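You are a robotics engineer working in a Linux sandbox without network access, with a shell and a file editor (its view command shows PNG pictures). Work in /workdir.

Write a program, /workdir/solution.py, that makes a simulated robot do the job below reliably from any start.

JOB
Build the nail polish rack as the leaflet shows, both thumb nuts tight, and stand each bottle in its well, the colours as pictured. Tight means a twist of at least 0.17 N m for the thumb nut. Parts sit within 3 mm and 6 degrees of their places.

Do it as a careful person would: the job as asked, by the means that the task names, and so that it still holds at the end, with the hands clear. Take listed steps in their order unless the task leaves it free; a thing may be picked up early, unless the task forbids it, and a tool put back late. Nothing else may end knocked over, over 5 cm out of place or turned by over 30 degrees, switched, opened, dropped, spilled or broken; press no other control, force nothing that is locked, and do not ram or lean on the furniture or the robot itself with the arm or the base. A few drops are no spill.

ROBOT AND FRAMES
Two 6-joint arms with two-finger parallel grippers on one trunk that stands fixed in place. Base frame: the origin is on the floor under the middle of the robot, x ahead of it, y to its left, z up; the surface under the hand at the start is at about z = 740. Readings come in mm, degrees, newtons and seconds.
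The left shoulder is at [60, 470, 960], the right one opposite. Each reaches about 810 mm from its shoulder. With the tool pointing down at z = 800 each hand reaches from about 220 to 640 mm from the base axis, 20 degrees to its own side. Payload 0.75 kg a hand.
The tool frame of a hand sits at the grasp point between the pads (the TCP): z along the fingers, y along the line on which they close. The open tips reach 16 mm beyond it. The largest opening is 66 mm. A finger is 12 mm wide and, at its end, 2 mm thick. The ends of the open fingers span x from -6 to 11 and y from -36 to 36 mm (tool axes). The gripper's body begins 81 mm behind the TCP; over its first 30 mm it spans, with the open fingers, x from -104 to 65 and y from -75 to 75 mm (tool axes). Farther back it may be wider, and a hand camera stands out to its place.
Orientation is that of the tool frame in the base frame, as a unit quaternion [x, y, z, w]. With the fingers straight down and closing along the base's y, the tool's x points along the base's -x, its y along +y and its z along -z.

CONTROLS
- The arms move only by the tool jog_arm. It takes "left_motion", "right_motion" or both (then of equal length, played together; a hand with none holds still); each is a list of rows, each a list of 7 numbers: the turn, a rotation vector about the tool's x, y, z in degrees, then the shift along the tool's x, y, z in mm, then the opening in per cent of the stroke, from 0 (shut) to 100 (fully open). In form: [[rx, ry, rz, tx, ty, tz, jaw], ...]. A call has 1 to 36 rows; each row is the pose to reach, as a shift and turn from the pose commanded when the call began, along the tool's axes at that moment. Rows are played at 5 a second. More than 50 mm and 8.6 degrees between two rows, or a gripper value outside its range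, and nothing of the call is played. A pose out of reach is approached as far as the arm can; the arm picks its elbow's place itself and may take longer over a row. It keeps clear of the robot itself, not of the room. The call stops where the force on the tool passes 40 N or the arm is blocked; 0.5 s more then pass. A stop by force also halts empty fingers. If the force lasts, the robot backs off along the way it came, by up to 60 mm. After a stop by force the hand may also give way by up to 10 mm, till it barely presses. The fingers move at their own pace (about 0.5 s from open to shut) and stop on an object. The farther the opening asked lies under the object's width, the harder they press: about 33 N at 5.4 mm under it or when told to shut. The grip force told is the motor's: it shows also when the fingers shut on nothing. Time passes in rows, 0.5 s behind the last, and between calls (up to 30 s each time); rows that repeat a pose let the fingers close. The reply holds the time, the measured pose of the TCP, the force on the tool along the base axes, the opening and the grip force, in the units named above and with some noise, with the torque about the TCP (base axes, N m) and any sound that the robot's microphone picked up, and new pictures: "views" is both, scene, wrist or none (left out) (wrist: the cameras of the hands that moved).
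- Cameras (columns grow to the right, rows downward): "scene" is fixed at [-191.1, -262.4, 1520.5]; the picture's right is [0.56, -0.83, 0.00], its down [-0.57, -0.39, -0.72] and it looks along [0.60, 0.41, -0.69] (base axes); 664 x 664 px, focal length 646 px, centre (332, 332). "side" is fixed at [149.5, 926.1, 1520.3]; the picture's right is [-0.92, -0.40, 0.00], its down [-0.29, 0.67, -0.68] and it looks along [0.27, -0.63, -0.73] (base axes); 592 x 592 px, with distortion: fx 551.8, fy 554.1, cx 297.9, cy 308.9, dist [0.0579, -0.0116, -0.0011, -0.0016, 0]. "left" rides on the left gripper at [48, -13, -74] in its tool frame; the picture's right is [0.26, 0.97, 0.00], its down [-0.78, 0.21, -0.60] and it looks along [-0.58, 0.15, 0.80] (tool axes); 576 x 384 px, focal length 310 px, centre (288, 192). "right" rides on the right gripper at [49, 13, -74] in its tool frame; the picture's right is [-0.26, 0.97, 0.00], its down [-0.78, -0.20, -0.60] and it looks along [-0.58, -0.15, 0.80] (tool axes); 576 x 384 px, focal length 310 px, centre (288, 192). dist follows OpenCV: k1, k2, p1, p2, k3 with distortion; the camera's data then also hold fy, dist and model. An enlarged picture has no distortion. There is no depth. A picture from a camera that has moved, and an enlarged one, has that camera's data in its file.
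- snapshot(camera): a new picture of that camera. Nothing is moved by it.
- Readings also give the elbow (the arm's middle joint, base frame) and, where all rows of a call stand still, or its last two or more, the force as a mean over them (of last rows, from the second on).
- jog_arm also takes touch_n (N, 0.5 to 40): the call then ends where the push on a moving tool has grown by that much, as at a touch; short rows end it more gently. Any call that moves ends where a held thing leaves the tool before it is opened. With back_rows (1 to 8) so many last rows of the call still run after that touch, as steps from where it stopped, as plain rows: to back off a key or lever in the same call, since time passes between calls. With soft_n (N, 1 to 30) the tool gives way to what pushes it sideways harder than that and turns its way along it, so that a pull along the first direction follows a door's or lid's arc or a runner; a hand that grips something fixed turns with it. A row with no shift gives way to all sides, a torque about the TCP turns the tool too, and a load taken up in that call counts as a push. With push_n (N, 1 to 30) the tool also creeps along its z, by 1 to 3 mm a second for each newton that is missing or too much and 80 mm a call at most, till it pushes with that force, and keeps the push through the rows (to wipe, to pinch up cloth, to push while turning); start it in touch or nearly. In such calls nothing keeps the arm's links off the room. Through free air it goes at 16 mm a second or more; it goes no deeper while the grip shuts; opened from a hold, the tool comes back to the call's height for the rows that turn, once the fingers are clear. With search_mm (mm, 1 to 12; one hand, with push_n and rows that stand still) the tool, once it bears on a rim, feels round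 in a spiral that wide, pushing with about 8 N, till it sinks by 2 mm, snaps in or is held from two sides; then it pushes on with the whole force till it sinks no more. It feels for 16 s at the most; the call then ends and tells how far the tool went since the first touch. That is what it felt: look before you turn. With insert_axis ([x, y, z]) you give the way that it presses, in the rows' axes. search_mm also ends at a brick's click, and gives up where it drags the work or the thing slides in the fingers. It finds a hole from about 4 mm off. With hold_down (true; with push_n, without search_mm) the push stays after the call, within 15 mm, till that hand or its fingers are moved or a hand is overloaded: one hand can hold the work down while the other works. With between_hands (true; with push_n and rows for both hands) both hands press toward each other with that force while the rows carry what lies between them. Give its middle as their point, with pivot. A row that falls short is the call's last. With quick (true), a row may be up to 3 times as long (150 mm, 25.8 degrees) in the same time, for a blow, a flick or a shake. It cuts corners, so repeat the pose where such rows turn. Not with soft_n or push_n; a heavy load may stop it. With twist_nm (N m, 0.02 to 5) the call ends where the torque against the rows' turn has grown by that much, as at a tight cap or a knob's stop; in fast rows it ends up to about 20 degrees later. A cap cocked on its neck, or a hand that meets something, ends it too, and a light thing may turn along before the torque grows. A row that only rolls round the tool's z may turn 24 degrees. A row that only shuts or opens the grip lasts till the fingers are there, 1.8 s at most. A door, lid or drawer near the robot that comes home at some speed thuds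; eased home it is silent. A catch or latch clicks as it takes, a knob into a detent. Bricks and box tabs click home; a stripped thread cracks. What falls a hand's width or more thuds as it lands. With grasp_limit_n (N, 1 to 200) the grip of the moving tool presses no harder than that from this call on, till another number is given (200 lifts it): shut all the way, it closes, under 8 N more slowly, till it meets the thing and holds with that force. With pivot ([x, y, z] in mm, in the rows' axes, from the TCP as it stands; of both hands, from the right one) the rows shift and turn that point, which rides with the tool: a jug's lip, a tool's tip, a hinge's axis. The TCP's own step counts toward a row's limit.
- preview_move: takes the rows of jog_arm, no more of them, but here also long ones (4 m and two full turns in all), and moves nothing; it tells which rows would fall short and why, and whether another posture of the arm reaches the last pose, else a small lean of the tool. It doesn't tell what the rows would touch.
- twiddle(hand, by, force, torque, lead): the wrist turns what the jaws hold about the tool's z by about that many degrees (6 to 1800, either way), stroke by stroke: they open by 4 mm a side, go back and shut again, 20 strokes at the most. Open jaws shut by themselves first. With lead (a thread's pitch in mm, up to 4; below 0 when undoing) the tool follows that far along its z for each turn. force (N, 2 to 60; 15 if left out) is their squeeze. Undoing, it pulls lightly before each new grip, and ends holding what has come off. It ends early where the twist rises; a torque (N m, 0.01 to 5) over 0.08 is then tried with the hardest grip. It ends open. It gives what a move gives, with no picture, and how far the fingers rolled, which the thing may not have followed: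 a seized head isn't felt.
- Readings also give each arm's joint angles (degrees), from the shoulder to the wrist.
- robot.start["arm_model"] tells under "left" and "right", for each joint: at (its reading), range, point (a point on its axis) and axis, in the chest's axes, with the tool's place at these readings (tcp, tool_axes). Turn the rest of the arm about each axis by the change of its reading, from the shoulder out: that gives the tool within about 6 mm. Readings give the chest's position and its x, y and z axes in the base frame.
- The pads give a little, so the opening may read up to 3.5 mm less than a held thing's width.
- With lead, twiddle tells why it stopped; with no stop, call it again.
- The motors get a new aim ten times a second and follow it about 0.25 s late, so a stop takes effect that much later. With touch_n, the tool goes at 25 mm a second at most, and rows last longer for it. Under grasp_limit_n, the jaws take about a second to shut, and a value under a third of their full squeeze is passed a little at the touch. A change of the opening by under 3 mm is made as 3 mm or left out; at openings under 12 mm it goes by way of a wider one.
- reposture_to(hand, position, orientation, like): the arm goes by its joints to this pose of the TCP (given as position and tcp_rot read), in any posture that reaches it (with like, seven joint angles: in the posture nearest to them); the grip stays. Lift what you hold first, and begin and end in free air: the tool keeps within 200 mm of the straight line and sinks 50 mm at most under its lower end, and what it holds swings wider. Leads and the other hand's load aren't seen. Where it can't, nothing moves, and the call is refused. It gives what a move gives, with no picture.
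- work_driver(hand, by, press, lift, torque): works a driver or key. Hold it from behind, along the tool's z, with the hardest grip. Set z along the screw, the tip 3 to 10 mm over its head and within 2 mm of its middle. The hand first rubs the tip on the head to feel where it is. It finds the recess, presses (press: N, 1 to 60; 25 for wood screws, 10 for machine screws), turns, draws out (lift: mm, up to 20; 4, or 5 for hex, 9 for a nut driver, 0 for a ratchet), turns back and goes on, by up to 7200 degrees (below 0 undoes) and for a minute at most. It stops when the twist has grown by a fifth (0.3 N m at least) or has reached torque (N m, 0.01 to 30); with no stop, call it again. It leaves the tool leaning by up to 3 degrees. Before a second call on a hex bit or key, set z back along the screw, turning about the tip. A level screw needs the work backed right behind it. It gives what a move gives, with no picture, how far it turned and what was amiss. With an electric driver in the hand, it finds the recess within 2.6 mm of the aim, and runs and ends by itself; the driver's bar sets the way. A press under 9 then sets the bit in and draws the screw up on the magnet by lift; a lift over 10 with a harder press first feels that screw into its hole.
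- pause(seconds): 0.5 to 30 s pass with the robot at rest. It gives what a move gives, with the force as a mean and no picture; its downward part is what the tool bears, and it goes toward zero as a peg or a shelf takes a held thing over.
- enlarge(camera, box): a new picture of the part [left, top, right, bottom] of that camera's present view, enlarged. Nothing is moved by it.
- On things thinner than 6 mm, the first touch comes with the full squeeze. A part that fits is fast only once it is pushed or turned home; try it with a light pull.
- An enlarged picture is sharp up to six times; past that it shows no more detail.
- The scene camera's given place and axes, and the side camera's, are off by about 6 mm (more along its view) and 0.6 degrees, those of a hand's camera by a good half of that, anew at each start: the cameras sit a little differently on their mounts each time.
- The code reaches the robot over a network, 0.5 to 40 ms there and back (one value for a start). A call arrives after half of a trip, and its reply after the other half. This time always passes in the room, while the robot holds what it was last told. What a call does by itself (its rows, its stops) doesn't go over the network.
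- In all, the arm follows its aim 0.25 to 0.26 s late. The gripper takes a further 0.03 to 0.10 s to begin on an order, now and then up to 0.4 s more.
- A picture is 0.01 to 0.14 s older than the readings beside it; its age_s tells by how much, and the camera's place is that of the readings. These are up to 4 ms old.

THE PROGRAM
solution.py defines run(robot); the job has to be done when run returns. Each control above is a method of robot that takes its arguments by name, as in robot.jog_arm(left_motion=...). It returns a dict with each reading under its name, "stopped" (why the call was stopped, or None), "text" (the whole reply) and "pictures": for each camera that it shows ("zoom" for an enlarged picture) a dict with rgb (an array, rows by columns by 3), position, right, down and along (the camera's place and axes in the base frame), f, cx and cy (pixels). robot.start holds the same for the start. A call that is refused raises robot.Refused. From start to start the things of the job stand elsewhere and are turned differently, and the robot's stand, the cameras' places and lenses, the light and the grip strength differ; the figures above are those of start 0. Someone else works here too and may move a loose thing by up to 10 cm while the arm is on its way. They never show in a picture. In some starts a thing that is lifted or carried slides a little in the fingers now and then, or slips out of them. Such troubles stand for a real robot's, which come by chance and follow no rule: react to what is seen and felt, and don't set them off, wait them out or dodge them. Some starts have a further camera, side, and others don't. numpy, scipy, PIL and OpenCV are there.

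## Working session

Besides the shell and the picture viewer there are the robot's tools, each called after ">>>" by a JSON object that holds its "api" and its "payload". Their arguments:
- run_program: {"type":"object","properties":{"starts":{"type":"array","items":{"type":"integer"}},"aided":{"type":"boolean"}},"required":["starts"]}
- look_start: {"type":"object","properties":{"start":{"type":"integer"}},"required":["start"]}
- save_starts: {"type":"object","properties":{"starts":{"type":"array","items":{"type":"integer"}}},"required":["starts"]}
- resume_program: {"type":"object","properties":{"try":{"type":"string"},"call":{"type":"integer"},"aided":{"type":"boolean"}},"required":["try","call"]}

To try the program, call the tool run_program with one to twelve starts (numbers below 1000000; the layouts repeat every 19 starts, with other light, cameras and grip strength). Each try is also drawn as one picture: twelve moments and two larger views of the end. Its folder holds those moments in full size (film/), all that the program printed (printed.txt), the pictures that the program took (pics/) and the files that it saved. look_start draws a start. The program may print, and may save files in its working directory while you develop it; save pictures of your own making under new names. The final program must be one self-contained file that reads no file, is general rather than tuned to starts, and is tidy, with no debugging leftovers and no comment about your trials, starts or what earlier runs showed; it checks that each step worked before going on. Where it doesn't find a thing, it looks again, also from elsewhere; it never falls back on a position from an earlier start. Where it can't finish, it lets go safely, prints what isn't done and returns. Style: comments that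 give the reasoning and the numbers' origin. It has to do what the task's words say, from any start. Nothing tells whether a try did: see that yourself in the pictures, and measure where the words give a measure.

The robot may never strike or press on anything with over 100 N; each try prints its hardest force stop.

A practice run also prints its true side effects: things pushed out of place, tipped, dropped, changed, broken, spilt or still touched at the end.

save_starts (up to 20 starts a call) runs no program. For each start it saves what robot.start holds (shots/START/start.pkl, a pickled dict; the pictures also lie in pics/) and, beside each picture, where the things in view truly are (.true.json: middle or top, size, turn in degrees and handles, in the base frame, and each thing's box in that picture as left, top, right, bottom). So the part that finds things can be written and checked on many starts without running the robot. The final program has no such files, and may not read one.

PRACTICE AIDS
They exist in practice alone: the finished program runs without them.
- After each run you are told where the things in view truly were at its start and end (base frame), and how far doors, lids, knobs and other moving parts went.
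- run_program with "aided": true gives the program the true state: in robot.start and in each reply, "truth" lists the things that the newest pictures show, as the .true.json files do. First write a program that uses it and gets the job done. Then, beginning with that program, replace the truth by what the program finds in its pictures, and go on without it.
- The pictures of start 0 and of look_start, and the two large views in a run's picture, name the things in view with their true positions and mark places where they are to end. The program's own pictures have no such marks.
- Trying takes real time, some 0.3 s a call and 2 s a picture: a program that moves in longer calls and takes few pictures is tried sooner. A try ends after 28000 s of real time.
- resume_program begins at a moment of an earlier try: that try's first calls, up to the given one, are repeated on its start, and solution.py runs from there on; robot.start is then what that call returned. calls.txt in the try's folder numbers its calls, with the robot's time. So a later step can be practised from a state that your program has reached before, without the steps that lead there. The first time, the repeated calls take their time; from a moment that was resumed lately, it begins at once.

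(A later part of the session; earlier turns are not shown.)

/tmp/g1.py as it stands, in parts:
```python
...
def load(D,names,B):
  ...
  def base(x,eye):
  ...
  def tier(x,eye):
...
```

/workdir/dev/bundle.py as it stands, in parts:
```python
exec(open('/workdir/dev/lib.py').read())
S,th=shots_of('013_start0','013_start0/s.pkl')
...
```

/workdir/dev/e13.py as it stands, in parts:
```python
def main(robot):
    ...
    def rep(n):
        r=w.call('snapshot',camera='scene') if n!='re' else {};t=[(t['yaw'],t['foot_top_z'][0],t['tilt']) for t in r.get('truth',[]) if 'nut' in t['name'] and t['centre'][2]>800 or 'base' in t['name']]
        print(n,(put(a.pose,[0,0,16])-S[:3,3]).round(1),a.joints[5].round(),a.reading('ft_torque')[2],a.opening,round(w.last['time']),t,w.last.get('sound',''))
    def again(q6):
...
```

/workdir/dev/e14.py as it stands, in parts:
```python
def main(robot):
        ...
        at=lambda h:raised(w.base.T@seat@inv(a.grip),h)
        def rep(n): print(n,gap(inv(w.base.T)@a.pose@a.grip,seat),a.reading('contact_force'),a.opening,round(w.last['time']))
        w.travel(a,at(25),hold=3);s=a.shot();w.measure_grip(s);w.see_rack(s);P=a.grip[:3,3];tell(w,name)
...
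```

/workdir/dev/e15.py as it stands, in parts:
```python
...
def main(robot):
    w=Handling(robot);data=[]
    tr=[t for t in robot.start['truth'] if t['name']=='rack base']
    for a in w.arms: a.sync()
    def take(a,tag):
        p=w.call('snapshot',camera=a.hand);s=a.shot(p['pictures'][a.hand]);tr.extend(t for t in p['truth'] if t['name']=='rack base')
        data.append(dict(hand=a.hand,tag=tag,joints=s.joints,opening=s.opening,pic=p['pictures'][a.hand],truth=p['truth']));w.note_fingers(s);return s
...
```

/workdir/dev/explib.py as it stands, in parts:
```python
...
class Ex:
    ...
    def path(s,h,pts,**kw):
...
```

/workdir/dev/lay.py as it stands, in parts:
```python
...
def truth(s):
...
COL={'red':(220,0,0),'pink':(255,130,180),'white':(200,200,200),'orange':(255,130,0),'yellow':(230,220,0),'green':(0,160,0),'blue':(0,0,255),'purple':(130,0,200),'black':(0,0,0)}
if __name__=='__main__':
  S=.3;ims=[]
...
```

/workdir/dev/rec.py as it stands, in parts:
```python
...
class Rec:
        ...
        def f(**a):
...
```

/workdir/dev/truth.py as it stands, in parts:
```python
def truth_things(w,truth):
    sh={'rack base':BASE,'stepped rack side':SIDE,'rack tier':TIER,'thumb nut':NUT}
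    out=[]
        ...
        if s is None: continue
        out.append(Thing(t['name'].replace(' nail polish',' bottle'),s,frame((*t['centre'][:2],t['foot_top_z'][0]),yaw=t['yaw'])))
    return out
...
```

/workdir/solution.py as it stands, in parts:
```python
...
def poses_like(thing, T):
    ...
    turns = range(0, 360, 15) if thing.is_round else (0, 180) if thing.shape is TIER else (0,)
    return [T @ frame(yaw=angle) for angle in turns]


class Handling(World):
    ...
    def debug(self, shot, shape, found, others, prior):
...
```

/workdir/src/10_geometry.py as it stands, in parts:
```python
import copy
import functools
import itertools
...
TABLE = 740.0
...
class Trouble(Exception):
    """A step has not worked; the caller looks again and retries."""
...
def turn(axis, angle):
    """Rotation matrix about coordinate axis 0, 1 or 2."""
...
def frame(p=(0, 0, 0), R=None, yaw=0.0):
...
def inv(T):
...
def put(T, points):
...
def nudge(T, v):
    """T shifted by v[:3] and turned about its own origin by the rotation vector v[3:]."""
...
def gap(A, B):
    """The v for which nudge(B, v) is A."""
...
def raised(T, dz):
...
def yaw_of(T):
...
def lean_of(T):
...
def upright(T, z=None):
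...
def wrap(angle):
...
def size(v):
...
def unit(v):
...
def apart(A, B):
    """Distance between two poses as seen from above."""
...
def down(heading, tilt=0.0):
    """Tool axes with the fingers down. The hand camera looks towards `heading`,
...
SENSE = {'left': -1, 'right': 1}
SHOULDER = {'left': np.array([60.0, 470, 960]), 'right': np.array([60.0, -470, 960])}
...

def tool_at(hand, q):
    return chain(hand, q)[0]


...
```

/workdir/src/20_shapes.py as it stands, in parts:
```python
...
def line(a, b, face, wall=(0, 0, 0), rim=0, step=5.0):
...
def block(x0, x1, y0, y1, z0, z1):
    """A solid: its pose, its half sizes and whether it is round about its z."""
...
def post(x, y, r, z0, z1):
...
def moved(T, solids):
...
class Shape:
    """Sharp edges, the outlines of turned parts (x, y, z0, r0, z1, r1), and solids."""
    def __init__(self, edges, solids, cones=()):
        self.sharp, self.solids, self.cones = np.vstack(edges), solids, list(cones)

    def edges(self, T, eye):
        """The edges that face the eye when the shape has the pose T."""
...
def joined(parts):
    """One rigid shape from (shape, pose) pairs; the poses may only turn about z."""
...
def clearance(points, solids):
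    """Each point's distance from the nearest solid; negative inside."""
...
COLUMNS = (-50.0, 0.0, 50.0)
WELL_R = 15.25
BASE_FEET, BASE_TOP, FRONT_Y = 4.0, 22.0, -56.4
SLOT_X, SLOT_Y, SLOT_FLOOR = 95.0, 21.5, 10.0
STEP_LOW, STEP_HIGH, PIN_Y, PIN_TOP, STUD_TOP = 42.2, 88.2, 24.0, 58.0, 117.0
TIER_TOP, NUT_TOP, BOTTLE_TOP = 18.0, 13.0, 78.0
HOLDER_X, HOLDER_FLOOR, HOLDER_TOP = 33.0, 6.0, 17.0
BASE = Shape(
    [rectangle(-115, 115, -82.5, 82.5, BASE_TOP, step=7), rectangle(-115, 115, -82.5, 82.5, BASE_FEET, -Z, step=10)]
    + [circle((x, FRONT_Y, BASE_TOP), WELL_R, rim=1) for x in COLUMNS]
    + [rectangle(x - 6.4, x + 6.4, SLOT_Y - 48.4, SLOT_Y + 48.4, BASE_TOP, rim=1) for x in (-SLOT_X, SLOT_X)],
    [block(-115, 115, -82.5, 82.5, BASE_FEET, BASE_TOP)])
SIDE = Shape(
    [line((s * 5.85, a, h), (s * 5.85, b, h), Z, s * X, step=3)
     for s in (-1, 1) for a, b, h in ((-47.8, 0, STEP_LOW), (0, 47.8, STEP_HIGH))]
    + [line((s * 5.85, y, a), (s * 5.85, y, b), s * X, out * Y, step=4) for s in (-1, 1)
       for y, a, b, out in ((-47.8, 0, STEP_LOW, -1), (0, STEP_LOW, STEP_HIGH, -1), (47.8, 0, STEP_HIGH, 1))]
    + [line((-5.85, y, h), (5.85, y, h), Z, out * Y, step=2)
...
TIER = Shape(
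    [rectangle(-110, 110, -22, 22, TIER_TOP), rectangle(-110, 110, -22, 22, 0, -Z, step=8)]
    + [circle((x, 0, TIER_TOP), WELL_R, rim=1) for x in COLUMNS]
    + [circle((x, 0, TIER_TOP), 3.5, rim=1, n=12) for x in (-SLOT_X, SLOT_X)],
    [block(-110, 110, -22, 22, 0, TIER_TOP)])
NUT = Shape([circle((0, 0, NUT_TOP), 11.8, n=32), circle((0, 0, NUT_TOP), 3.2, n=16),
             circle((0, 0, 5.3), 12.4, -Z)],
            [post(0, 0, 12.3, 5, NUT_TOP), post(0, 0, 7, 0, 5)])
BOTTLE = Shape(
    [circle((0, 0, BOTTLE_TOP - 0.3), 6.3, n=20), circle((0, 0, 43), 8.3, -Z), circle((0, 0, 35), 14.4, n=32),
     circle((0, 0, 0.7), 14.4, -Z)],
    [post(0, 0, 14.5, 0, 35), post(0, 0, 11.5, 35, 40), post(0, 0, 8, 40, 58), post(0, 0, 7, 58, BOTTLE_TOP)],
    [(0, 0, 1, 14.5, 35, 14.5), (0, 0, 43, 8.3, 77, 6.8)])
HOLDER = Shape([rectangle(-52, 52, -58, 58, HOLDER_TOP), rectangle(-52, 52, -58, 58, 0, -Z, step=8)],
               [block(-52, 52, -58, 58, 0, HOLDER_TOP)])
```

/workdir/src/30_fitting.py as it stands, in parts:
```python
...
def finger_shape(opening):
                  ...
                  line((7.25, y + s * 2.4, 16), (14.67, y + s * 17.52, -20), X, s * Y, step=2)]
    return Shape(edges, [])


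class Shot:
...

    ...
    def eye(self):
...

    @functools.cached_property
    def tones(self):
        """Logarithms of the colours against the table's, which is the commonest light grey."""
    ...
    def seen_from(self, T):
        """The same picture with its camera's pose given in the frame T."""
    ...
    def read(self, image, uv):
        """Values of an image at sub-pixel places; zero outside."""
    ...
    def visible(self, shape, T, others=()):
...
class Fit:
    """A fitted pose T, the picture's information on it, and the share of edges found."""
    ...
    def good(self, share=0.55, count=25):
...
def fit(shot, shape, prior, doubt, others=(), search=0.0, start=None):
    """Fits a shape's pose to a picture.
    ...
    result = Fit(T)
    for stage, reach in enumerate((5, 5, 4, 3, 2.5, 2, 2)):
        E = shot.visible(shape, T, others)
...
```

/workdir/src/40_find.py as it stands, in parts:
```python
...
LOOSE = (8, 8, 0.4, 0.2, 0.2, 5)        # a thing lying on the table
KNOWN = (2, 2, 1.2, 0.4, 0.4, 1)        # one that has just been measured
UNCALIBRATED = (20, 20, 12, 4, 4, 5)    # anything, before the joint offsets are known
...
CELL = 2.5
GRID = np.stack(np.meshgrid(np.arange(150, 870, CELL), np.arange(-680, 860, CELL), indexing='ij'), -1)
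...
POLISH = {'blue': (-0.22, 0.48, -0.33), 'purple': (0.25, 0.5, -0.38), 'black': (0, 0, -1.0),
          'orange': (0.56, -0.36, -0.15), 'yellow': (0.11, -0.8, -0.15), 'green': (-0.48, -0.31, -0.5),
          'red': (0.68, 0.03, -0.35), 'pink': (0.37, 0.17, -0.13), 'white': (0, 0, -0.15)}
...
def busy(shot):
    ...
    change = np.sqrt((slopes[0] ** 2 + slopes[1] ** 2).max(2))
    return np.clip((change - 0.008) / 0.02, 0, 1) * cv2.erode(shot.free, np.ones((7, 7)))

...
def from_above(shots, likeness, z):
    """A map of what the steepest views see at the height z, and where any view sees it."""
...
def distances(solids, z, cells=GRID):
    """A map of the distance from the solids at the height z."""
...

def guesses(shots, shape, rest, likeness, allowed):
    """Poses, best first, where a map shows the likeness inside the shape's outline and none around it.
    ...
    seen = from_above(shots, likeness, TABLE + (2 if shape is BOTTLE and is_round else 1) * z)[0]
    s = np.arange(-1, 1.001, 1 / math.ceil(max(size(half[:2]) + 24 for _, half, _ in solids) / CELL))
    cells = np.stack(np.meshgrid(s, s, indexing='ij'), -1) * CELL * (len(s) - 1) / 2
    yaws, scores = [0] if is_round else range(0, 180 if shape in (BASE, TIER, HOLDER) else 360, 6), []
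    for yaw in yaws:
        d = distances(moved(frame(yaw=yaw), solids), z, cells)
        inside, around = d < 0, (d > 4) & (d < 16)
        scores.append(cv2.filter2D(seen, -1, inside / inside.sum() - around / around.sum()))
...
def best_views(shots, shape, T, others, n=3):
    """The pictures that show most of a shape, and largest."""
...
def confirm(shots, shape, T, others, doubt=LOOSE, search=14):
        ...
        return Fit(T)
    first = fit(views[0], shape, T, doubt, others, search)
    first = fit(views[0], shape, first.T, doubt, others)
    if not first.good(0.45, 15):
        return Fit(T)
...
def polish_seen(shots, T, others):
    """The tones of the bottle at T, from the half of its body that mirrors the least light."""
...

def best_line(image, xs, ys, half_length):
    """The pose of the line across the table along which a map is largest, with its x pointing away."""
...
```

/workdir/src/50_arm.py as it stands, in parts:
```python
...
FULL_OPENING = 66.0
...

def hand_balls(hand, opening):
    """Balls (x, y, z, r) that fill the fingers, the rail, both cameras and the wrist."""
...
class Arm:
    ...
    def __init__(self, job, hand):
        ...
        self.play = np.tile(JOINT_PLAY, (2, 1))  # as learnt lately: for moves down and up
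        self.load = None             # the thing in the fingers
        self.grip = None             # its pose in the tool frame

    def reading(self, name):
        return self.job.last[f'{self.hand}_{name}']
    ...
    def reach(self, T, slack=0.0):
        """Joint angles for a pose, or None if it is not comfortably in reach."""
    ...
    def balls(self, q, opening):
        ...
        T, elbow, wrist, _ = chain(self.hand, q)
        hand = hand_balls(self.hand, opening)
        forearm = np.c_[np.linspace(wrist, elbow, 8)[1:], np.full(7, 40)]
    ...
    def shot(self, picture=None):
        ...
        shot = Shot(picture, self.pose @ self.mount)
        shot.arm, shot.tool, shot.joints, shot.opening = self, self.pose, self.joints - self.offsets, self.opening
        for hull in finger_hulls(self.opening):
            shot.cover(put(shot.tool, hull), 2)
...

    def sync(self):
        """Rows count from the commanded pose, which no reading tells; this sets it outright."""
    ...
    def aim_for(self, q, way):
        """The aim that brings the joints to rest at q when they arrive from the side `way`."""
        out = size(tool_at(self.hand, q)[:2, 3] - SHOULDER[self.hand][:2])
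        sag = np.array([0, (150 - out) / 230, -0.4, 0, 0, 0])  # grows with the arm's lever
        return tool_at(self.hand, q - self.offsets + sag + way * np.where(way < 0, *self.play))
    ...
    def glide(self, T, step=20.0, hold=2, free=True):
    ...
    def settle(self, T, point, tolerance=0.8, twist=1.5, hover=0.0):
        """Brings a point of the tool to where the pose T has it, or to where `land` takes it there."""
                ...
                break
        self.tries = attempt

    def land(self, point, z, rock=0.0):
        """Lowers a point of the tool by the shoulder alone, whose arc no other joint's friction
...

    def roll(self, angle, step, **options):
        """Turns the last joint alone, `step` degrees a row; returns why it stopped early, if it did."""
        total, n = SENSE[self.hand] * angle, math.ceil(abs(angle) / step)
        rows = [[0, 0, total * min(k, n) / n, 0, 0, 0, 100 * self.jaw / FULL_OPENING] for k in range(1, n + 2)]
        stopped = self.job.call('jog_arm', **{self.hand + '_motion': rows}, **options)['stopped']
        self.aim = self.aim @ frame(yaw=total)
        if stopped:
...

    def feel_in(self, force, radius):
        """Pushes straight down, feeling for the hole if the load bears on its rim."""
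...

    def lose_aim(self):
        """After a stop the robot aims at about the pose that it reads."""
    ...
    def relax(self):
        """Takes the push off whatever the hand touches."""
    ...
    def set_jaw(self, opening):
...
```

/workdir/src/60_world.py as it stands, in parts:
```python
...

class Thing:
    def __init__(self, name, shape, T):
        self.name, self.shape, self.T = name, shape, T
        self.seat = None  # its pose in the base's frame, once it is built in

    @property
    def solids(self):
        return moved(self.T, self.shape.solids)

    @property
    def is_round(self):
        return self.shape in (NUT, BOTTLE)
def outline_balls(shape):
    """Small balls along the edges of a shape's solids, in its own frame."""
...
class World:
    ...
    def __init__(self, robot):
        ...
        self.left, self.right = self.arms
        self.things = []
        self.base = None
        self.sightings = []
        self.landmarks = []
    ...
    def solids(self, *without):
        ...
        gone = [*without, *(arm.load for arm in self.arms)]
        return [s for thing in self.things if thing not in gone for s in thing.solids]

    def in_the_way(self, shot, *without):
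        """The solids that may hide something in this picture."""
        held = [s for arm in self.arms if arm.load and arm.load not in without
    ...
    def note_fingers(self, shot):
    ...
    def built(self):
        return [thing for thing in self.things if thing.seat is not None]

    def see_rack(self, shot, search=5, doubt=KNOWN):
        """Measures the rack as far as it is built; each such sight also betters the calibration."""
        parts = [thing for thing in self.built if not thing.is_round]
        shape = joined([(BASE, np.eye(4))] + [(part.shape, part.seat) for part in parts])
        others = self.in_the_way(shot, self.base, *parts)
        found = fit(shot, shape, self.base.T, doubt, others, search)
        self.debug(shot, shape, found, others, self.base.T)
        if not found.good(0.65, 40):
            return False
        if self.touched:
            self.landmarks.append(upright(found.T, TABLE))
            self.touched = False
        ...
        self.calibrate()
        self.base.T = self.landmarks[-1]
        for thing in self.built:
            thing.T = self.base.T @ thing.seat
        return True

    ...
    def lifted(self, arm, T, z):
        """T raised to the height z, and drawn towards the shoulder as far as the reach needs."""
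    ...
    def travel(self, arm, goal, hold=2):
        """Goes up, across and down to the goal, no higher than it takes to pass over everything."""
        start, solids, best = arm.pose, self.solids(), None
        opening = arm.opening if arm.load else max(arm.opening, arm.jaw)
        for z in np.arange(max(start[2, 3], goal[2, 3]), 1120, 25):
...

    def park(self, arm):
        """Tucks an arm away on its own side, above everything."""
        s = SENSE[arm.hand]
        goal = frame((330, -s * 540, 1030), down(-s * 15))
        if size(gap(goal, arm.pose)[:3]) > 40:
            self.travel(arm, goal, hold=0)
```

```bash
cd /workdir; python3 - <<'EOF'
def sub(p,*pairs):
    s=open(p).read()
    for a,b in pairs:
        assert s.count(a)==1,(p,a,s.count(a));s=s.replace(a,b)
    open(p,'w').write(s)
sub('src/10_geometry.py',("def tool_at(hand, q):",'''def azimuth(hand, point):
    """The direction in which a point lies from the shoulder."""
    return math.degrees(math.atan2(point[1] - SHOULDER[hand][1], point[0] - SHOULDER[hand][0]))


def stretch(hand, points):
    """How far points lie from the shoulder, as seen from above."""
    return np.linalg.norm(points[..., :2] - SHOULDER[hand][:2], axis=-1)


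def tool_at(hand, q):'''),("import copy\n","import collections\nimport copy\n"))
sub('src/20_shapes.py',
("        self.sharp, self.solids, self.cones = np.vstack(edges), solids, list(cones)\n",
 "        self.sharp, self.solids, self.cones = np.vstack(edges), solids, list(cones)\n        self.height = max(T[2, 3] + half[2] for T, half, _ in solids)\n"),
("TIER_TOP, NUT_TOP, BOTTLE_TOP = 18.0, 13.0, 78.0","TIER_TOP, WELL_DEPTH, NUT_TOP, BOTTLE_TOP = 18.0, 10.0, 13.0, 78.0"),
("WELL_R = 15.25\n","WELL_R = 15.25\n"),
("               [block(-52, 52, -58, 58, 0, HOLDER_TOP)])","""               [block(-52, 52, -58, 58, 0, HOLDER_TOP)])
IN_HOLDER = [frame((x, 0, HOLDER_FLOOR)) for x in (-HOLDER_X, HOLDER_X)]

# The leaflet is an A3 sheet that leans back by 30 degrees on a stand; its origin is the middle of its foot.
LEAFLET = Shape([line((0, -210, 0), (0, 210, 0), -X)],
                [block(0, 300, -212, 212, 0, 20)] + moved(frame(R=turn(1, 30)), [block(0, 10, -212, 212, 0, 302)]))
TABLE_WIDTH = 1300.0"""))
sub('src/30_fitting.py',("    return Shape(edges, [])","    return Shape(edges, [block(0, 0, 0, 0, 0, 0)])"),
("enumerate((5, 5, 4, 3, 2.5, 2, 2))","enumerate((5,) * (2 + int(search // 7)) + (4, 3, 2.5, 2, 2))"))
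sub('src/50_arm.py',
("def hand_balls(hand, opening):","@functools.cache\ndef hand_balls(hand, opening):"),
("hand = hand_balls(self.hand, opening)","hand = hand_balls(self.hand, round(opening))"),
("        self.grip = None             # its pose in the tool frame\n","        self.grip = None             # its pose in the tool frame\n        self.width = None            # the opening with which it was taken\n"),
("""        shot.arm, shot.tool, shot.joints, shot.opening = self, self.pose, self.joints - self.offsets, self.opening
""","""        shot.arm, shot.tool, shot.joints, shot.opening = self, self.pose, self.joints - self.offsets, self.opening
"""),
("    def sync(self):",'''    def redate(self, shot):
        """Gives an older picture the benefit of the present calibration."""
        shot.tool = tool_at(self.hand, shot.joints + self.offsets)
        shot.T = shot.tool @ self.mount

    def sync(self):'''),
("        out = size(tool_at(self.hand, q)[:2, 3] - SHOULDER[self.hand][:2])\n","        out = stretch(self.hand, tool_at(self.hand, q)[:3, 3])\n"),
("        self.tries = attempt\n",""),
('''        """Turns the last joint alone, `step` degrees a row; returns why it stopped early, if it did."""
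        total, n = SENSE[self.hand] * angle, math.ceil(abs(angle) / step)
        rows = [[0, 0, total * min(k, n) / n,''','''        """Turns the tool about its z, `step` degrees a row; returns why it stopped early, if it did."""
        n = max(1, math.ceil(abs(angle) / step))
        rows = [[0, 0, float(angle) * min(k, n) / n,'''),
("frame(yaw=total)","frame(yaw=angle)"),
("    def roll(self,",'''    @property
    def rolled(self):
        """The last joint's angle, counted about the tool's z."""
        return SENSE[self.hand] * self.reading('joint angles')[6]

    def roll(self,'''))
s=open('src/50_arm.py').read();a=s.index('    def feel_in');b=s.index('    def lose_aim');open('src/50_arm.py','w').write(s[:a]+s[b:])
s=open('src/40_find.py').read();a=s.index('def best_line');s=s[:a]+'''def rise_map(shots, solids, axis):
    """How much lighter the table gets along an axis of the map, away from the known things."""
    light, seen = from_above(shots, brightness, TABLE)
    usable = cv2.erode((seen & (distances(solids, TABLE + 8) > 12)).astype(np.uint8), np.ones((7, 7)))
    return np.clip(np.roll(light, -2, axis) - np.roll(light, 1, axis), -0.15, 0.15) * usable


def best_line(image, xs, length):
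    """The line across the table, between two distances, along which a map is largest; its x points away."""
    best, middle = (-np.inf, None), GRID.mean((0, 1))
    for yaw in np.arange(-18, 18.1, 0.75):
        places = (GRID - middle) @ turn(2, yaw)[:2, :2].T + middle
        index = ((places - GRID[0, 0]) / CELL).astype(np.float32)
        score = cv2.blur(cv2.remap(image, index[..., 1], index[..., 0], cv2.INTER_LINEAR), (round(length / CELL), 1))
        score[(places[..., 0] < xs[0]) | (places[..., 0] > xs[1]) | (np.abs(places[..., 1]) > 900 - length * 0.7)] = -np.inf
        if score.max() > best[0]:
            best = score.max(), frame((*places[np.unravel_index(score.argmax(), score.shape)], TABLE), yaw=yaw)
    return best[1]


def find_table(shots, base):
    """The table as a tall solid. It is lighter than the floor before it and at both its ends."""
    solids = moved(base, BASE.solids)
    edge = best_line(rise_map(shots, solids, 0), (150, base[0, 3] - 50), 1000)
    ahead = (GRID[:, 0, 0] > edge[0, 3] + 30) & (GRID[:, 0, 0] < edge[0, 3] + 400)
    rise, ys = rise_map(shots, solids, 1)[ahead].mean(0), GRID[0, :, 1]
    rise = cv2.blur(rise[:, None], (1, 3))[:, 0]
    middle = max(np.arange(-200, 300, CELL), key=lambda y: np.interp(y - TABLE_WIDTH / 2, ys, rise, 0, 0)
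                 - np.interp(y + TABLE_WIDTH / 2, ys, rise, 0, 0)) - edge[1, 3]
    return moved(edge, [block(0, 900, middle - TABLE_WIDTH / 2, middle + TABLE_WIDTH / 2, -1e3, 1e3)])


def find_leaflet(shots, base, solids):
    """The leaflet's foot is a thin shadow with the white margin beyond it."""
    return best_line(rise_map(shots, solids, 0), (base[0, 3] + 60, 860), 420)
'''
s=s.replace('''    first = fit(views[0], shape, T, doubt, others, search)
    first = fit(views[0], shape, first.T, doubt, others)
''','''    first = fit(views[0], shape, T, doubt, others, search)
''').replace('''def guesses(''','''def footprint_cells(shape):
    """A square of map cells about the origin that holds the shape, however it lies."""
    n = math.ceil(max(size(T[:3, 3]) + size(half) for T, half, _ in shape.solids) / CELL) + 7
    s = np.arange(-n, n + 1) * CELL
    return np.stack(np.meshgrid(s, s, indexing='ij'), -1)


def guesses(''').replace('''    s = np.arange(-1, 1.001, 1 / math.ceil(max(size(half[:2]) + 24 for _, half, _ in solids) / CELL))
    cells = np.stack(np.meshgrid(s, s, indexing='ij'), -1) * CELL * (len(s) - 1) / 2
''','').replace("solids), z, cells)\n        inside","solids), z, footprint_cells(shape))\n        inside").replace("(change - 0.008) / 0.02","(change - 0.01) / 0.03")
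open('src/40_find.py','w').write(s)

sub('src/60_world.py',
('''    def __init__(self, name, shape, T):
        self.name, self.shape, self.T = name, shape, T
        self.seat = None  # its pose in the base's frame, once it is built in
''','''    def __init__(self, name, shape):
        self.name, self.shape = name, shape
        self.T = None     # its pose, when it was last seen
        self.lost = True  # it isn't known where it is now
        self.seat = None  # its pose in the base's frame, once it is built in

    def found(self, T):
        self.T, self.lost = T, False
'''),
('''        self.things = []
        self.base = None
''','''        self.base, self.holder, self.leaflet = Thing('base', BASE), Thing('holder', HOLDER), Thing('leaflet', LEAFLET)
        self.parts = [Thing(step.name, step.shape) for step in STEPS]
        self.things = [self.base, self.holder, self.leaflet] + self.parts
        self.table = None
'''),
("for thing in self.things if thing not in gone for s","for thing in self.things if not thing.lost and thing not in gone for s"),
('''        return [thing for thing in self.things if thing.seat is not None]
''','''        return [part for part in self.parts if part.seat is not None]

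    @property
    def loose(self):
        return [part for part in self.parts if part.seat is None and all(arm.load is not part for arm in self.arms)]

    @property
    def rack(self):
        """The shape of the wooden parts built so far, and the things that it is made of."""
        parts = [part for part in self.built if not part.is_round]
        return joined([(BASE, np.eye(4))] + [(part.shape, part.seat) for part in parts]), [self.base, *parts]

    def move_rack(self, T):
        self.base.found(T)
        for part in self.built:
            part.T = T @ part.seat
'''),
('''        parts = [thing for thing in self.built if not thing.is_round]
        shape = joined([(BASE, np.eye(4))] + [(part.shape, part.seat) for part in parts])
        others = self.in_the_way(shot, self.base, *parts)
''','''        shape, parts = self.rack
        others = self.in_the_way(*parts)
'''),
("        self.debug(shot, shape, found, others, self.base.T)\n",""),
("        if self.touched:\n","        if self.touched or doubt is KNOWN and apart(found.T, self.base.T) > 2.5:\n"),
('''        self.base.T = self.landmarks[-1]
        for thing in self.built:
            thing.T = self.base.T @ thing.seat
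''','''        self.move_rack(self.landmarks[-1])
        shot.arm.redate(shot)
'''),
('''    def in_the_way(self, shot, *without):
        """The solids that may hide something in this picture."""''','''    def in_the_way(self, *without):
        """The solids that may hide something in a picture."""'''),
("        start, solids, best = arm.pose, self.solids(), None\n","        start, solids, best = arm.pose, self.solids(), None\n"),
('''    def park(self, arm):
        """Tucks an arm away on its own side, above everything."""
        s = SENSE[arm.hand]
        goal = frame((330, -s * 540, 1030), down(-s * 15))
        if size(gap(goal, arm.pose)[:3]) > 40:
            self.travel(arm, goal, hold=0)
''','''    def park(self, arm):
        """Tucks an arm away on its own side, above everything."""
        s = SENSE[arm.hand]
        goal = frame((330, -s * 540, 1030), down(-s * 15))
        if size(gap(goal, arm.pose)[:3]) > 60:
            self.travel(arm, goal, hold=0)

    def go(self, arm, goal):
        """Travels to where a picture is to be taken, with the other arm out of the way."""
        self.park(self.right if arm is self.left else self.left)
        self.travel(arm, goal, hold=3)
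'''),
("class Thing:",'''# The leaflet's steps 2 to 8: what goes where in the base's frame. Its rows of bottles
# are read from left to right in the picture "from above".
Step = collections.namedtuple('Step', 'name shape seat')
LOWER_TIER = frame((0, SLOT_Y - PIN_Y, SLOT_FLOOR + STEP_LOW))
TOP_TIER = frame((0, SLOT_Y + PIN_Y, SLOT_FLOOR + STEP_HIGH))
ROWS = ((raised(TOP_TIER, TIER_TOP), ('blue', 'purple', 'black')),
        (raised(LOWER_TIER, TIER_TOP), ('orange', 'yellow', 'green')),
        (frame((0, FRONT_Y, BASE_TOP)), ('red', 'pink', 'white')))
STEPS = ([Step('side', SIDE, frame((x, SLOT_Y, SLOT_FLOOR))) for x in (-SLOT_X, SLOT_X)]
         + [Step('tier', TIER, seat) for seat in (LOWER_TIER, TOP_TIER)]
         + [Step('thumb nut', NUT, TOP_TIER @ frame((x, 0, TIER_TOP))) for x in (-SLOT_X, SLOT_X)]
         + [Step(f'{colour} bottle', BOTTLE, row @ frame((x, 0, -WELL_DEPTH)))
            for row, colours in ROWS for x, colour in zip(COLUMNS, colours)])


class Thing:'''))
EOF
cat > src/65_looking.py <<'EOF'


# ------------------------------------------------------------------ looking

# Places of the hand (distance and direction from its shoulder) whose pictures cover the table.
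TOUR = {'left': ((330, -55), (470, -50), (470, -22), (470, 8), (330, 22), (330, -18)),
        'right': ((330, 18), (470, 20), (470, 48), (330, 55))}
# The ways in which a part can lie on the table, and what sets it off from the table.
STANDING = np.eye(4)
RESTS = {TIER: ([STANDING], wooden),
         SIDE: ([STANDING, frame((-40, 0, 6), turn(1, 90)), frame((40, 0, 6), turn(1, -90))], wooden),
         BOTTLE: ([STANDING, frame((-30, 0, 14.5), turn(1, 90))], busy),
         NUT: ([STANDING], wooden)}


class Looking(World):
    def look(self, arm, point, z, swing=0, tilts=(-25, -10, 0, 10, 20, 30, 40)):
        """A picture of a point from the height z, with the first tilt that can be had; or None."""
        for tilt in tilts:
            R = down(azimuth(arm.hand, point) + swing, tilt)
            camera = frame(R=R) @ arm.mount
            ray = unit(camera[:3, 2] - 0.15 * camera[:3, 1])  # just clear of the fingertips
            T = frame(point + ray * (z + camera[2, 3] - point[2]) / ray[2] - camera[:3, 3], R)
            q = arm.reach(T)
            if q is not None and self.room(arm, q, FULL_OPENING, self.solids(), arm.grip) > 20:
                arm.jaw = arm.jaw if arm.load else FULL_OPENING
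                self.go(arm, T)
                return arm.shot()
        return None

    def tour(self, swing=0):
        """Pictures of the whole table, looking down as steeply as the wrists allow."""
        shots = []
        for arm in (self.right, self.left):
            for distance, direction in TOUR[arm.hand]:
                place = SHOULDER[arm.hand] + turn(2, direction + swing / 3) @ (distance, 0, 70)
                poses = [frame(place, down(direction + swing, tilt)) for tilt in range(-25, 1, 5)]
                arm.jaw = arm.jaw if arm.load else FULL_OPENING
                self.go(arm, next(T for T in poses if arm.reach(T) is not None))
                shots.append(arm.shot())
        return shots

    def study_rack(self, arm, doubt=KNOWN):
        """Looks at the rack with the wrist bent in several ways, which brings out the joints' offsets."""
        shots, seen, up = [], 0, 45 if self.built else 0
        for swing, tilts, z in ((0, (-10, 0, 10, 20, 30), 1000), (50, (0, 10, 20, 30), 950), (0, (25, 35), 930),
                                (-50, (0, 10, 20, 30), 950), (10, (-10, 0, 10, 20, 30), 915),
                                (25, (10, 20, 30), 980), (-25, (10, 20, 30), 980)):
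            shot = self.look(arm, self.base.T[:3, 3] + up * Z, z + up, swing, tilts) if seen < 5 else None
            if shot:
                shots.append(shot)
                self.note_fingers(shot)
                seen += self.see_rack(shot, doubt[0] * 1.5 + 3, doubt)
        if seen < 3:
            self.base.lost = True
            raise Trouble('the rack is not where it was')
        arm.practised = True
        return shots

    def find_rack(self, shots, doubt):
        shape, parts = self.rack
        others, allowed = self.solids(*parts), distances(self.table, TABLE) < 0 if self.table else 1
        fits = [confirm(shots, shape, guess @ frame(yaw=angle), others, doubt, 30)
                for guess in guesses(shots, BASE, STANDING, wooden, allowed)[:2] for angle in (0, 180)]
        best = max(fits, key=lambda found: found.share, default=Fit(None))
        if best.good(0.7, 100):
            self.move_rack(upright(best.T, TABLE))
            self.touched = True

    def find_holder(self, shots):
        loaded, others = joined([(HOLDER, STANDING)] + [(SIDE, T) for T in IN_HOLDER]), self.solids()
        allowed = (distances(self.table, TABLE) < -20) & (distances(others, TABLE + 8) > 30)
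        fits = [confirm(shots, loaded, guess @ frame(yaw=angle), others)
                for guess in guesses(shots, HOLDER, STANDING, dark, allowed)[:3] for angle in range(0, 360, 90)]
        best = max(fits, key=lambda found: found.share, default=Fit(None))
        if best.good(0.68, 100):
            self.holder.found(upright(best.T, TABLE))
            for side, T in zip([part for part in self.parts if part.shape is SIDE], IN_HOLDER):
                side.found(self.holder.T @ T)

    def find_parts(self, shots, shape):
        """Looks in the pictures for the lost parts of one shape."""
        missing = [part for part in self.parts if part.lost and part.shape is shape]
        if not missing:
            return
        rests, likeness = RESTS[shape]
        others = self.solids()
        # The table's near edge may lie in the robot's shadow, and seem farther off than it is.
        allowed = (distances(self.table, TABLE) < 10) & (distances(others, TABLE + 8) > 6)
        for rest in rests:
            poses = guesses(shots, shape, rest, likeness, allowed)[:8 + 5 * len(missing)]
            if shape is SIDE and rest is STANDING and not self.holder.lost:
                poses += [self.holder.T @ T for T in IN_HOLDER]
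            fits, taken = [], self.solids(self.holder) if shape is SIDE else others
            for found in sorted((confirm(shots, shape, T, others) for T in poses), key=lambda found: -found.share):
                middle = put(found.T, shape.solids[0][0][None, :3, 3])
                if found.good(0.68, 30) and clearance(middle, taken)[0] > 4:
                    fits.append(found)
                    taken = taken + moved(found.T, shape.solids)
            cost = np.zeros((len(fits), len(missing)))
            if shape is BOTTLE:
                tones = [POLISH[part.name.split()[0]] for part in missing]
                for k, found in enumerate(fits):
                    cost[k] = np.nan_to_num(np.linalg.norm(polish_seen(shots, found.T, others) - tones, axis=1), nan=1)
            for k, j in zip(*linear_sum_assignment(np.minimum(cost, 0.6) - [[f.share] for f in fits])) if fits else ():
                if cost[k, j] < 0.45:
                    missing[j].found(frame(fits[k].T[:3, 3], yaw=yaw_of(fits[k].T @ inv(rest))) @ frame(R=rest[:3, :3]))
            missing = [part for part in missing if part.lost]
            if not missing:
                return

    def survey(self):
        """Finds the base, calibrates both arms on it, and then finds the table and all that is on it."""
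        shots = self.tour(35 if self.sightings else 0)
        for shot in shots:
            self.note_fingers(shot)
        self.find_rack(shots, UNCALIBRATED)
        if self.base.lost:
            raise Trouble('the base is not to be seen')
        for arm in self.arms:
            for shot in best_views([shot for shot in shots if shot.arm is arm], BASE, self.base.T, (), 2):
                arm.redate(shot)
                self.see_rack(shot, 40, UNCALIBRATED)
            shots += self.study_rack(arm, UNCALIBRATED)
        for shot in shots:
            shot.arm.redate(shot)
        self.table = find_table(shots, self.base.T)
        self.find_holder(shots)
        self.find_parts(shots, TIER)
        self.leaflet.found(find_leaflet(shots, self.base.T, self.solids()))
        for shape in (BOTTLE, NUT):
            self.find_parts(shots, shape)

    def find_lost(self):
        """Looks for what is lost: around its last place from three sides, then all over the table, twice."""
        shots = []
        for swing in (0, 45, -45, -30, 35):
            lost = [thing for thing in [self.base, *self.parts] if thing.lost]
            if not lost:
                return
            if swing % 45:
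                shots += self.tour(swing)
            elif lost[0].T is not None:
                point = np.r_[lost[0].T[:2, 3], TABLE]
                arm = min(self.arms, key=lambda arm: stretch(arm.hand, point) + 300 * bool(arm.load))
                shots += filter(None, [self.look(arm, point, 1020, swing)])
            if shots and self.base.lost:
                self.find_rack(shots, LOOSE)
            if shots and self.holder.lost:
                self.find_holder(shots)
            for shape in RESTS if shots and not self.base.lost else ():
                self.find_parts(shots, shape)
        lost = [thing.name for thing in [self.base, *self.parts] if thing.lost]
        if lost:
            raise Trouble(f'not to be seen: {", ".join(lost)}')

    def measure(self, shot, part, search=10):
        """Refines the pose of a part that lies loose; False if it isn't there."""
        others = self.in_the_way(part)
        found = fit(shot, part.shape, part.T, LOOSE, others, search)
        if not found.good(0.6, 20):
            return False
        shift = gap(found.T, part.T) * (1, 1, 1, 0, 0, not (part.is_round and lean_of(part.T) < 5))
        part.found(nudge(part.T, shift))
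        return True

    def check_around(self, shot, *without):
        """Notices loose parts that have gone from where this picture should show them well."""
        for part in self.loose:
            if part.lost or part in without or size(part.T[:3, 3] - shot.eye) > 300:
                continue
            others = self.in_the_way(part)
            if len(shot.visible(part.shape, part.T, others)) > 0.6 * len(part.shape.edges(part.T, shot.eye)):
                part.lost = fit(shot, part.shape, part.T, LOOSE, others, 8).share < 0.4
EOF
cat > src/70_handling.py <<'EOF'


# ------------------------------------------------- picking up and putting down

PAD = np.array([0.0, 0, 7])  # between the pads and on the wrist's axis, in the tool frame
# A hold: the tool's pose in the part's frame, its tilt, the part's width there, the opening to come with.
Hold = collections.namedtuple('Hold', 'tool tilt width opening')


def holds(point, headings, tilts, width, opening):
    return [Hold(frame(point, down(heading, tilt)) @ frame(-PAD), tilt, width, opening)
            for tilt in tilts for heading in headings]


ALL_ROUND, SLIGHT, STEEP = range(0, 360, 15), (0, 10, -10, 20, -20, 30, -30), (38, 46, 54, 60, 66, 74)
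# Upright holds come first. Steep ones reach far things, and stand fallen ones up again.
# Bottles are taken by the cap, which leaves room beside their neighbours in the rack.
HOLDS = {BOTTLE: holds((0, 0, 62), ALL_ROUND, SLIGHT + STEEP, 14.5, 40),
         NUT: holds((0, 0, 12.5), ALL_ROUND, SLIGHT + STEEP[:2], 25, 48),
         TIER: [hold for tilt in SLIGHT for x in (0, 30, -30)
                for hold in holds((x, 0, 12.5), (0, 180), [tilt], 44, FULL_OPENING)],
         SIDE: holds((0, 18, 66), (90, -90), SLIGHT + STEEP[:2], 12, 36)
         + [hold for tilt in STEEP[2:] for s in (1, -1)
            for hold in holds((-6 * s, 24, 70), [90 - 90 * s], [tilt], 48, FULL_OPENING)]}
# Beyond these tilts the camera loses sight of the place where a part goes in; a nut has to be spun.
MOST_TILT = {BOTTLE: 30, NUT: 0, TIER: 20, SIDE: 20}


def poses_like(part, T):
    """The poses that are as good as T by the part's symmetry."""
    turns = ALL_ROUND if part.is_round else (0, 180) if part.shape is TIER else (0,)
    return [T @ frame(yaw=angle) for angle in turns]


def before(part, T, hold):
    """The tool's pose from which the camera has the whole part in view, just before a hold."""
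    R, x, y = (T @ hold.tool)[:3, :3], *put(hold.tool, PAD)[:2]
    middle = put(T, (x, y, part.shape.height / 2))
    return frame(middle - R @ (-12, 0, max(60, part.shape.height / 2 + 38)), R)


class Handling(Looking):
    def strain(self, arm, tool, above, opening, solids):
        """How awkward it is to come to a tool pose from the one above it; infinite if it can't be done."""
        q, high = arm.reach(tool), arm.reach(above, slack=2)
        if q is None or high is None:
            return math.inf
        balls = arm.balls(q, opening)
        if (balls[:, 2] - 1.3 * balls[:, 3]).min() < TABLE:
            return math.inf
        room = min(self.room(arm, joints, opening, solids) for joints in (q, (q + high) / 2, high))
        if room < 2.5:
            return math.inf
        return 3 * max(0, 12 - room) + abs(q[5]) / 15 + abs(q[3]) / 10 + max(0, 42 - q[2]) / 2

    def best_drop(self, arm, part, tool, width, target, solids):
        """The least strain of putting a part down at the target, and the pose that gives it."""
        return min(((self.strain(arm, T @ tool, raised(T @ tool, 45), width + 12, solids), T)
                    for T in poses_like(part, target)), key=lambda option: option[0])

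    def best_hold(self, arm, part, source, target, solids, most_tilt=90):
        """The cost and the hold for taking a part from the source to the target, if one is given."""
        best, drops = (math.inf, None), {}
        for hold in HOLDS[part.shape]:
            cost = abs(hold.tilt) + size(put(hold.tool, PAD)[:2]) * (part.shape is TIER)
            if abs(hold.tilt) > most_tilt or cost > best[0]:
                continue
            key = hold.tilt if part.is_round else id(hold)
            cost += drops.get(key, 0)
            if cost < best[0]:
                cost += self.strain(arm, source @ hold.tool, before(part, source, hold), hold.opening, solids)
            if cost < best[0] and target is not None and key not in drops:
                drops[key] = self.best_drop(arm, part, hold.tool, hold.width, target, solids)[0]
                cost += drops[key]
            if cost < best[0]:
                best = cost, hold
        return best

    def free_places(self, part, arms, solids):
        """Upright poses on the bare table, the handiest for these arms first."""
        room = np.minimum(distances(solids, TABLE + 8), 12 - distances(self.table, TABLE)).astype(np.float32)
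        cost = np.linalg.norm(GRID - part.T[:2, 3], axis=2) / 250
        for arm in arms:
            cost += np.maximum(np.abs(stretch(arm.hand, GRID) - 430) - 80, 0) / 40
        yaws, costs = [0] if part.is_round else range(0, 180 if part.shape is TIER else 360, 30), []
        for yaw in yaws:
            outline = distances(moved(frame(yaw=yaw), part.shape.solids), 8, footprint_cells(part.shape)) < 0
            margin = cv2.erode(room, outline.astype(np.uint8))
            costs.append(np.where(margin > 22, cost + np.maximum(50 - margin, 0) / 15, np.inf))
        costs = np.array(costs)
        while np.isfinite(costs.min()):
            k, i, j = np.unravel_index(costs.argmin(), costs.shape)
            yield frame((*GRID[i, j], TABLE), yaw=yaws[k])
            costs[k][np.linalg.norm(GRID - GRID[i, j], axis=2) < 30] = np.inf

    def measure_grip(self, shot):
        """Finds how the load lies in the fingers; it can only slide and swing between the pads."""
        arm = shot.arm
        view, shape, doubt = shot.seen_from(shot.tool), arm.load.shape, (3, 1, 1.5, 0.8, 3, 0.8)
        found = fit(view, shape, arm.grip, doubt, search=4)
        if found.share < 0.68:
            swings = [frame(PAD, turn(1, angle)) @ frame(-PAD) @ arm.grip for angle in range(-24, 25, 8)]
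            fits = [fit(view, shape, T, (8, 1, 8, 1.5, 6, 1.5), search=12) for T in swings]
            found = max([found] + [f for f in fits if f.good(found.share + 0.1, 15)], key=lambda f: f.share)
        if found.good(0.5, 15):
            arm.grip = found.T

    def pick(self, arm, part, hold):
        arm.jaw = hold.opening
        self.go(arm, before(part, part.T, hold))
        shot = arm.shot()
        if not self.measure(shot, part):
            part.lost = True
            raise Trouble(f'the {part.name} is not where it was')
        self.check_around(shot, part)
        tool = part.T @ hold.tool
        arm.glide(tool @ frame(-14 * Z), 12, hold=0)
        arm.glide(tool, 6)
        arm.settle(tool, PAD, 1.2, 1.0)
        arm.set_jaw(0)
        if not hold.width - 4 < arm.opening < hold.width + 2.5:
            arm.set_jaw(hold.opening)
            raise Trouble(f'the fingers have missed the {part.name}')
        arm.load, arm.grip, arm.width = part, inv(arm.pose) @ part.T, arm.opening
        arm.grip[1, 3] -= put(arm.grip @ hold.tool, PAD)[1]  # the pads have centred it
        arm.glide(raised(arm.pose, 25), 8, hold=0, free=False)

    def let_go(self, arm):
        """Opens the fingers where they are, and takes them up clear of the part."""
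        part = arm.load
        arm.relax()
        part.found(arm.pose @ arm.grip)
        arm.load = arm.grip = None
        arm.set_jaw(min(FULL_OPENING, arm.width + 14))
        arm.glide(self.lifted(arm, arm.pose, part.T[2, 3] + part.shape.height + 34), 12, hold=3, free=False)

    def put_down(self, arm, place):
        part = arm.load
        place = self.best_drop(arm, part, inv(arm.grip), arm.width, place, self.solids())[1]
        self.go(arm, raised(place @ inv(arm.grip), 25))
        self.measure_grip(arm.shot())
        arm.glide(raised(place @ inv(arm.grip), 6), 8)
        arm.glide(raised(place @ inv(arm.grip), -5), 3, free=False)
        self.let_go(arm)
        part.T = upright(part.T, TABLE)

    def shift(self, part, keep_free=(), onward=None):
        """Stands a part somewhere else: off the solids `keep_free`, and where `onward` (an arm and
        a target) can take it from. Returns False if there is no such place."""
        now = self.solids(part)
        later, best = now + list(keep_free), (math.inf,)
        for giver in sorted(self.arms, key=lambda arm: stretch(arm.hand, part.T[:3, 3])):
            if self.best_hold(giver, part, part.T, None, now)[1] is None:
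                continue
            taker, target = onward or (giver, None)
            for place in itertools.islice(self.free_places(part, (giver, taker), later), 30):
                cost = self.best_hold(taker, part, place, target, later, MOST_TILT[part.shape])[0]
                first, hold = self.best_hold(giver, part, part.T, place, now) if cost < best[0] else (math.inf, None)
                if first + cost < best[0]:
                    best = first + cost, giver, hold, place
                    if first + cost < abs(hold.tilt) + 45:
                        break
        if len(best) == 1:
            return False
        _, giver, hold, place = best
        self.pick(giver, part, hold)
        self.put_down(giver, place)
        return True

    def put_aside(self, arm):
        """Stands the load on the nearest free place that the arm can get it to."""
        part, solids = arm.load, self.solids()
        part.T = arm.pose @ arm.grip
        for place in itertools.islice(self.free_places(part, [arm], solids), 60):
            if self.best_drop(arm, part, inv(arm.grip), arm.width, place, solids)[0] < math.inf:
                return self.put_down(arm, place)
        raise Trouble(f'there is no place for the {part.name}')

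    def get_clear(self):
        """After a mishap: finds out whether a load is gone, and lifts a hand that is low."""
        for arm in self.arms:
            if arm.load and arm.opening < arm.width - 4:
                arm.load.T, arm.load.lost = arm.pose @ arm.grip, True
                arm.load = arm.grip = None
            if not arm.load and arm.jaw == 0:
                arm.set_jaw(min(FULL_OPENING, arm.opening + 14))
            above = self.lifted(arm, arm.pose, min(arm.pose[2, 3] + 45, 980))
            if above is not None and arm.pose[2, 3] < 970:
                arm.glide(above, 8, free=False)
EOF
cat > src/80_job.py <<'EOF'


# ----------------------------------------------------------------- the job

# With the hand upright and above the studs an arm reaches 577 mm from its shoulder.
EASY_STRETCH, FULL_STRETCH = 545, 570
# The points of the base over which the hand has to stand upright: the studs and the sides' holds.
KEY_POINTS = np.array([(x, y, 0) for x in (-SLOT_X, SLOT_X) for y in (SLOT_Y + PIN_Y, SLOT_Y + 18)])
# Where to aim, beside the measured place, at each new try to get a part in (mm).
PECKS = ((0, 0), (0, 0), (1.2, 0), (-1.2, 0), (0, 1.2), (0, -1.2))
# The stop on twist leaves the wrist's friction out, so even the last of these passes 0.17 N m.
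TWISTS = (0.26, 0.26, 0.23, 0.2)


def between(A, B, step=25.0):
    """Poses on the way from A to B, about `step` mm apart at the base's ends."""
    v = gap(B, A)
    return [nudge(A, v * k) for k in np.linspace(0, 1, math.ceil((size(v[:3]) + 2 * abs(v[5])) / step) + 1)]


def finished(T, last):
    """The solids of a rack at T that is built as far as the parts of the shape `last`."""
    end = max(k for k, step in enumerate(STEPS) if step.shape is last) + 1
    return moved(T, BASE.solids) + [s for step in STEPS[:end] for s in moved(T @ step.seat, step.shape.solids)]


class Job(Handling):
    # ---- step 1: the base, where the left hand can work all over it

    def base_goal(self):
        """The pose for the base that costs least in stretching, sliding and clearing the way."""
        B, best = self.base.T, (math.inf, None)
        corners = np.array([(x, y, 0) for x in (-115, 115) for y in (-82.5, 82.5)])
        things = [self.holder, self.leaflet] + self.loose
        things = [thing for thing in things if not thing.lost and not (thing.shape is SIDE and thing.T[2, 3] > TABLE + 3)]
        outlines = [put(thing.T, outline_balls(thing.shape)[:, :3]) for thing in things]
        owner = np.concatenate([[k] * len(points) for k, points in enumerate(outlines)])
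        points = np.vstack(outlines) * (1, 1, 0) + (0, 0, TABLE + 10)
        fixed = np.array([thing in (self.holder, self.leaflet) for thing in things])
        start = clearance(points, moved(B, BASE.solids))
        options = []
        for x, y, angle in itertools.product(range(260, 520, 10), range(-40, 330, 10), (0, 12, -12, 25, -25)):
            T = frame((x, y, TABLE), yaw=yaw_of(B) + angle)
            far = stretch('left', put(T, KEY_POINTS)).max()
            if far < FULL_STRETCH - 8 and clearance(put(T, corners), self.table).max() < 0:
                # In handlings of a part; the farther from the right arm, the more bottles have to be passed over.
                options.append((max(0, far - EASY_STRETCH) / 12 + apart(T, B) / 200 + abs(angle) / 15
                                + stretch('right', T[:3, 3]) / 80, T))
        for cost, T in sorted(options, key=lambda option: option[0]):
            if cost > best[0]:
                break
            way = np.min([clearance(points, moved(P, BASE.solids)) for P in between(B, T, 40)], 0)
            hit = np.bincount(owner, way < np.minimum(start - 2, 25), len(things)) > 0
            cost += hit.sum()
            if cost < best[0] and not (hit & fixed).any():
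                best = cost, T
        if best[1] is None:
            raise Trouble('there is no place for the base within reach')
        return best[1]

    def clear_for(self, goal):
        """Moves the parts that lie in the base's way, or that the finished rack would shut in."""
        way = [s for T in between(self.base.T, goal) for s in moved(T, BASE.solids)]
        for part in sorted(self.loose, key=lambda part: part.T[0, 3]):
            points = put(part.T, outline_balls(part.shape)[:, :3])
            in_way = clearance(points, way).min() < min(20, clearance(points, self.base.solids).min() - 3)
            rack = finished(goal, part.shape)
            solids = rack + self.holder.solids + self.leaflet.solids
            if in_way or all(self.best_hold(arm, part, part.T, None, solids)[1] is None for arm in self.arms):
                if not self.shift(part, way + rack) and in_way:
                    raise Trouble(f'the {part.name} lies in the way of the base')

    def best_pinch(self, goal):
        """The arm, the hold on one of the base's end walls and the part of the way that it can slide it."""
        way, solids, best = between(self.base.T, goal), self.solids(self.base), (math.inf,)
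        pinches = [hold for x in (-108.2, 108.2) for y in (0, 20, -15, 45)
                   for hold in holds((x, y, BASE_TOP), (90, -90), SLIGHT + STEEP[:1], 13.5, 25)]
        for arm, hold in itertools.product(self.arms, pinches):
            strains = []
            for T in way:
                strains.append(self.strain(arm, T @ hold.tool, raised(T @ hold.tool, 45), hold.opening, solids))
                if strains[-1] == math.inf:
                    strains.pop()
                    break
            if len(strains) > 1:
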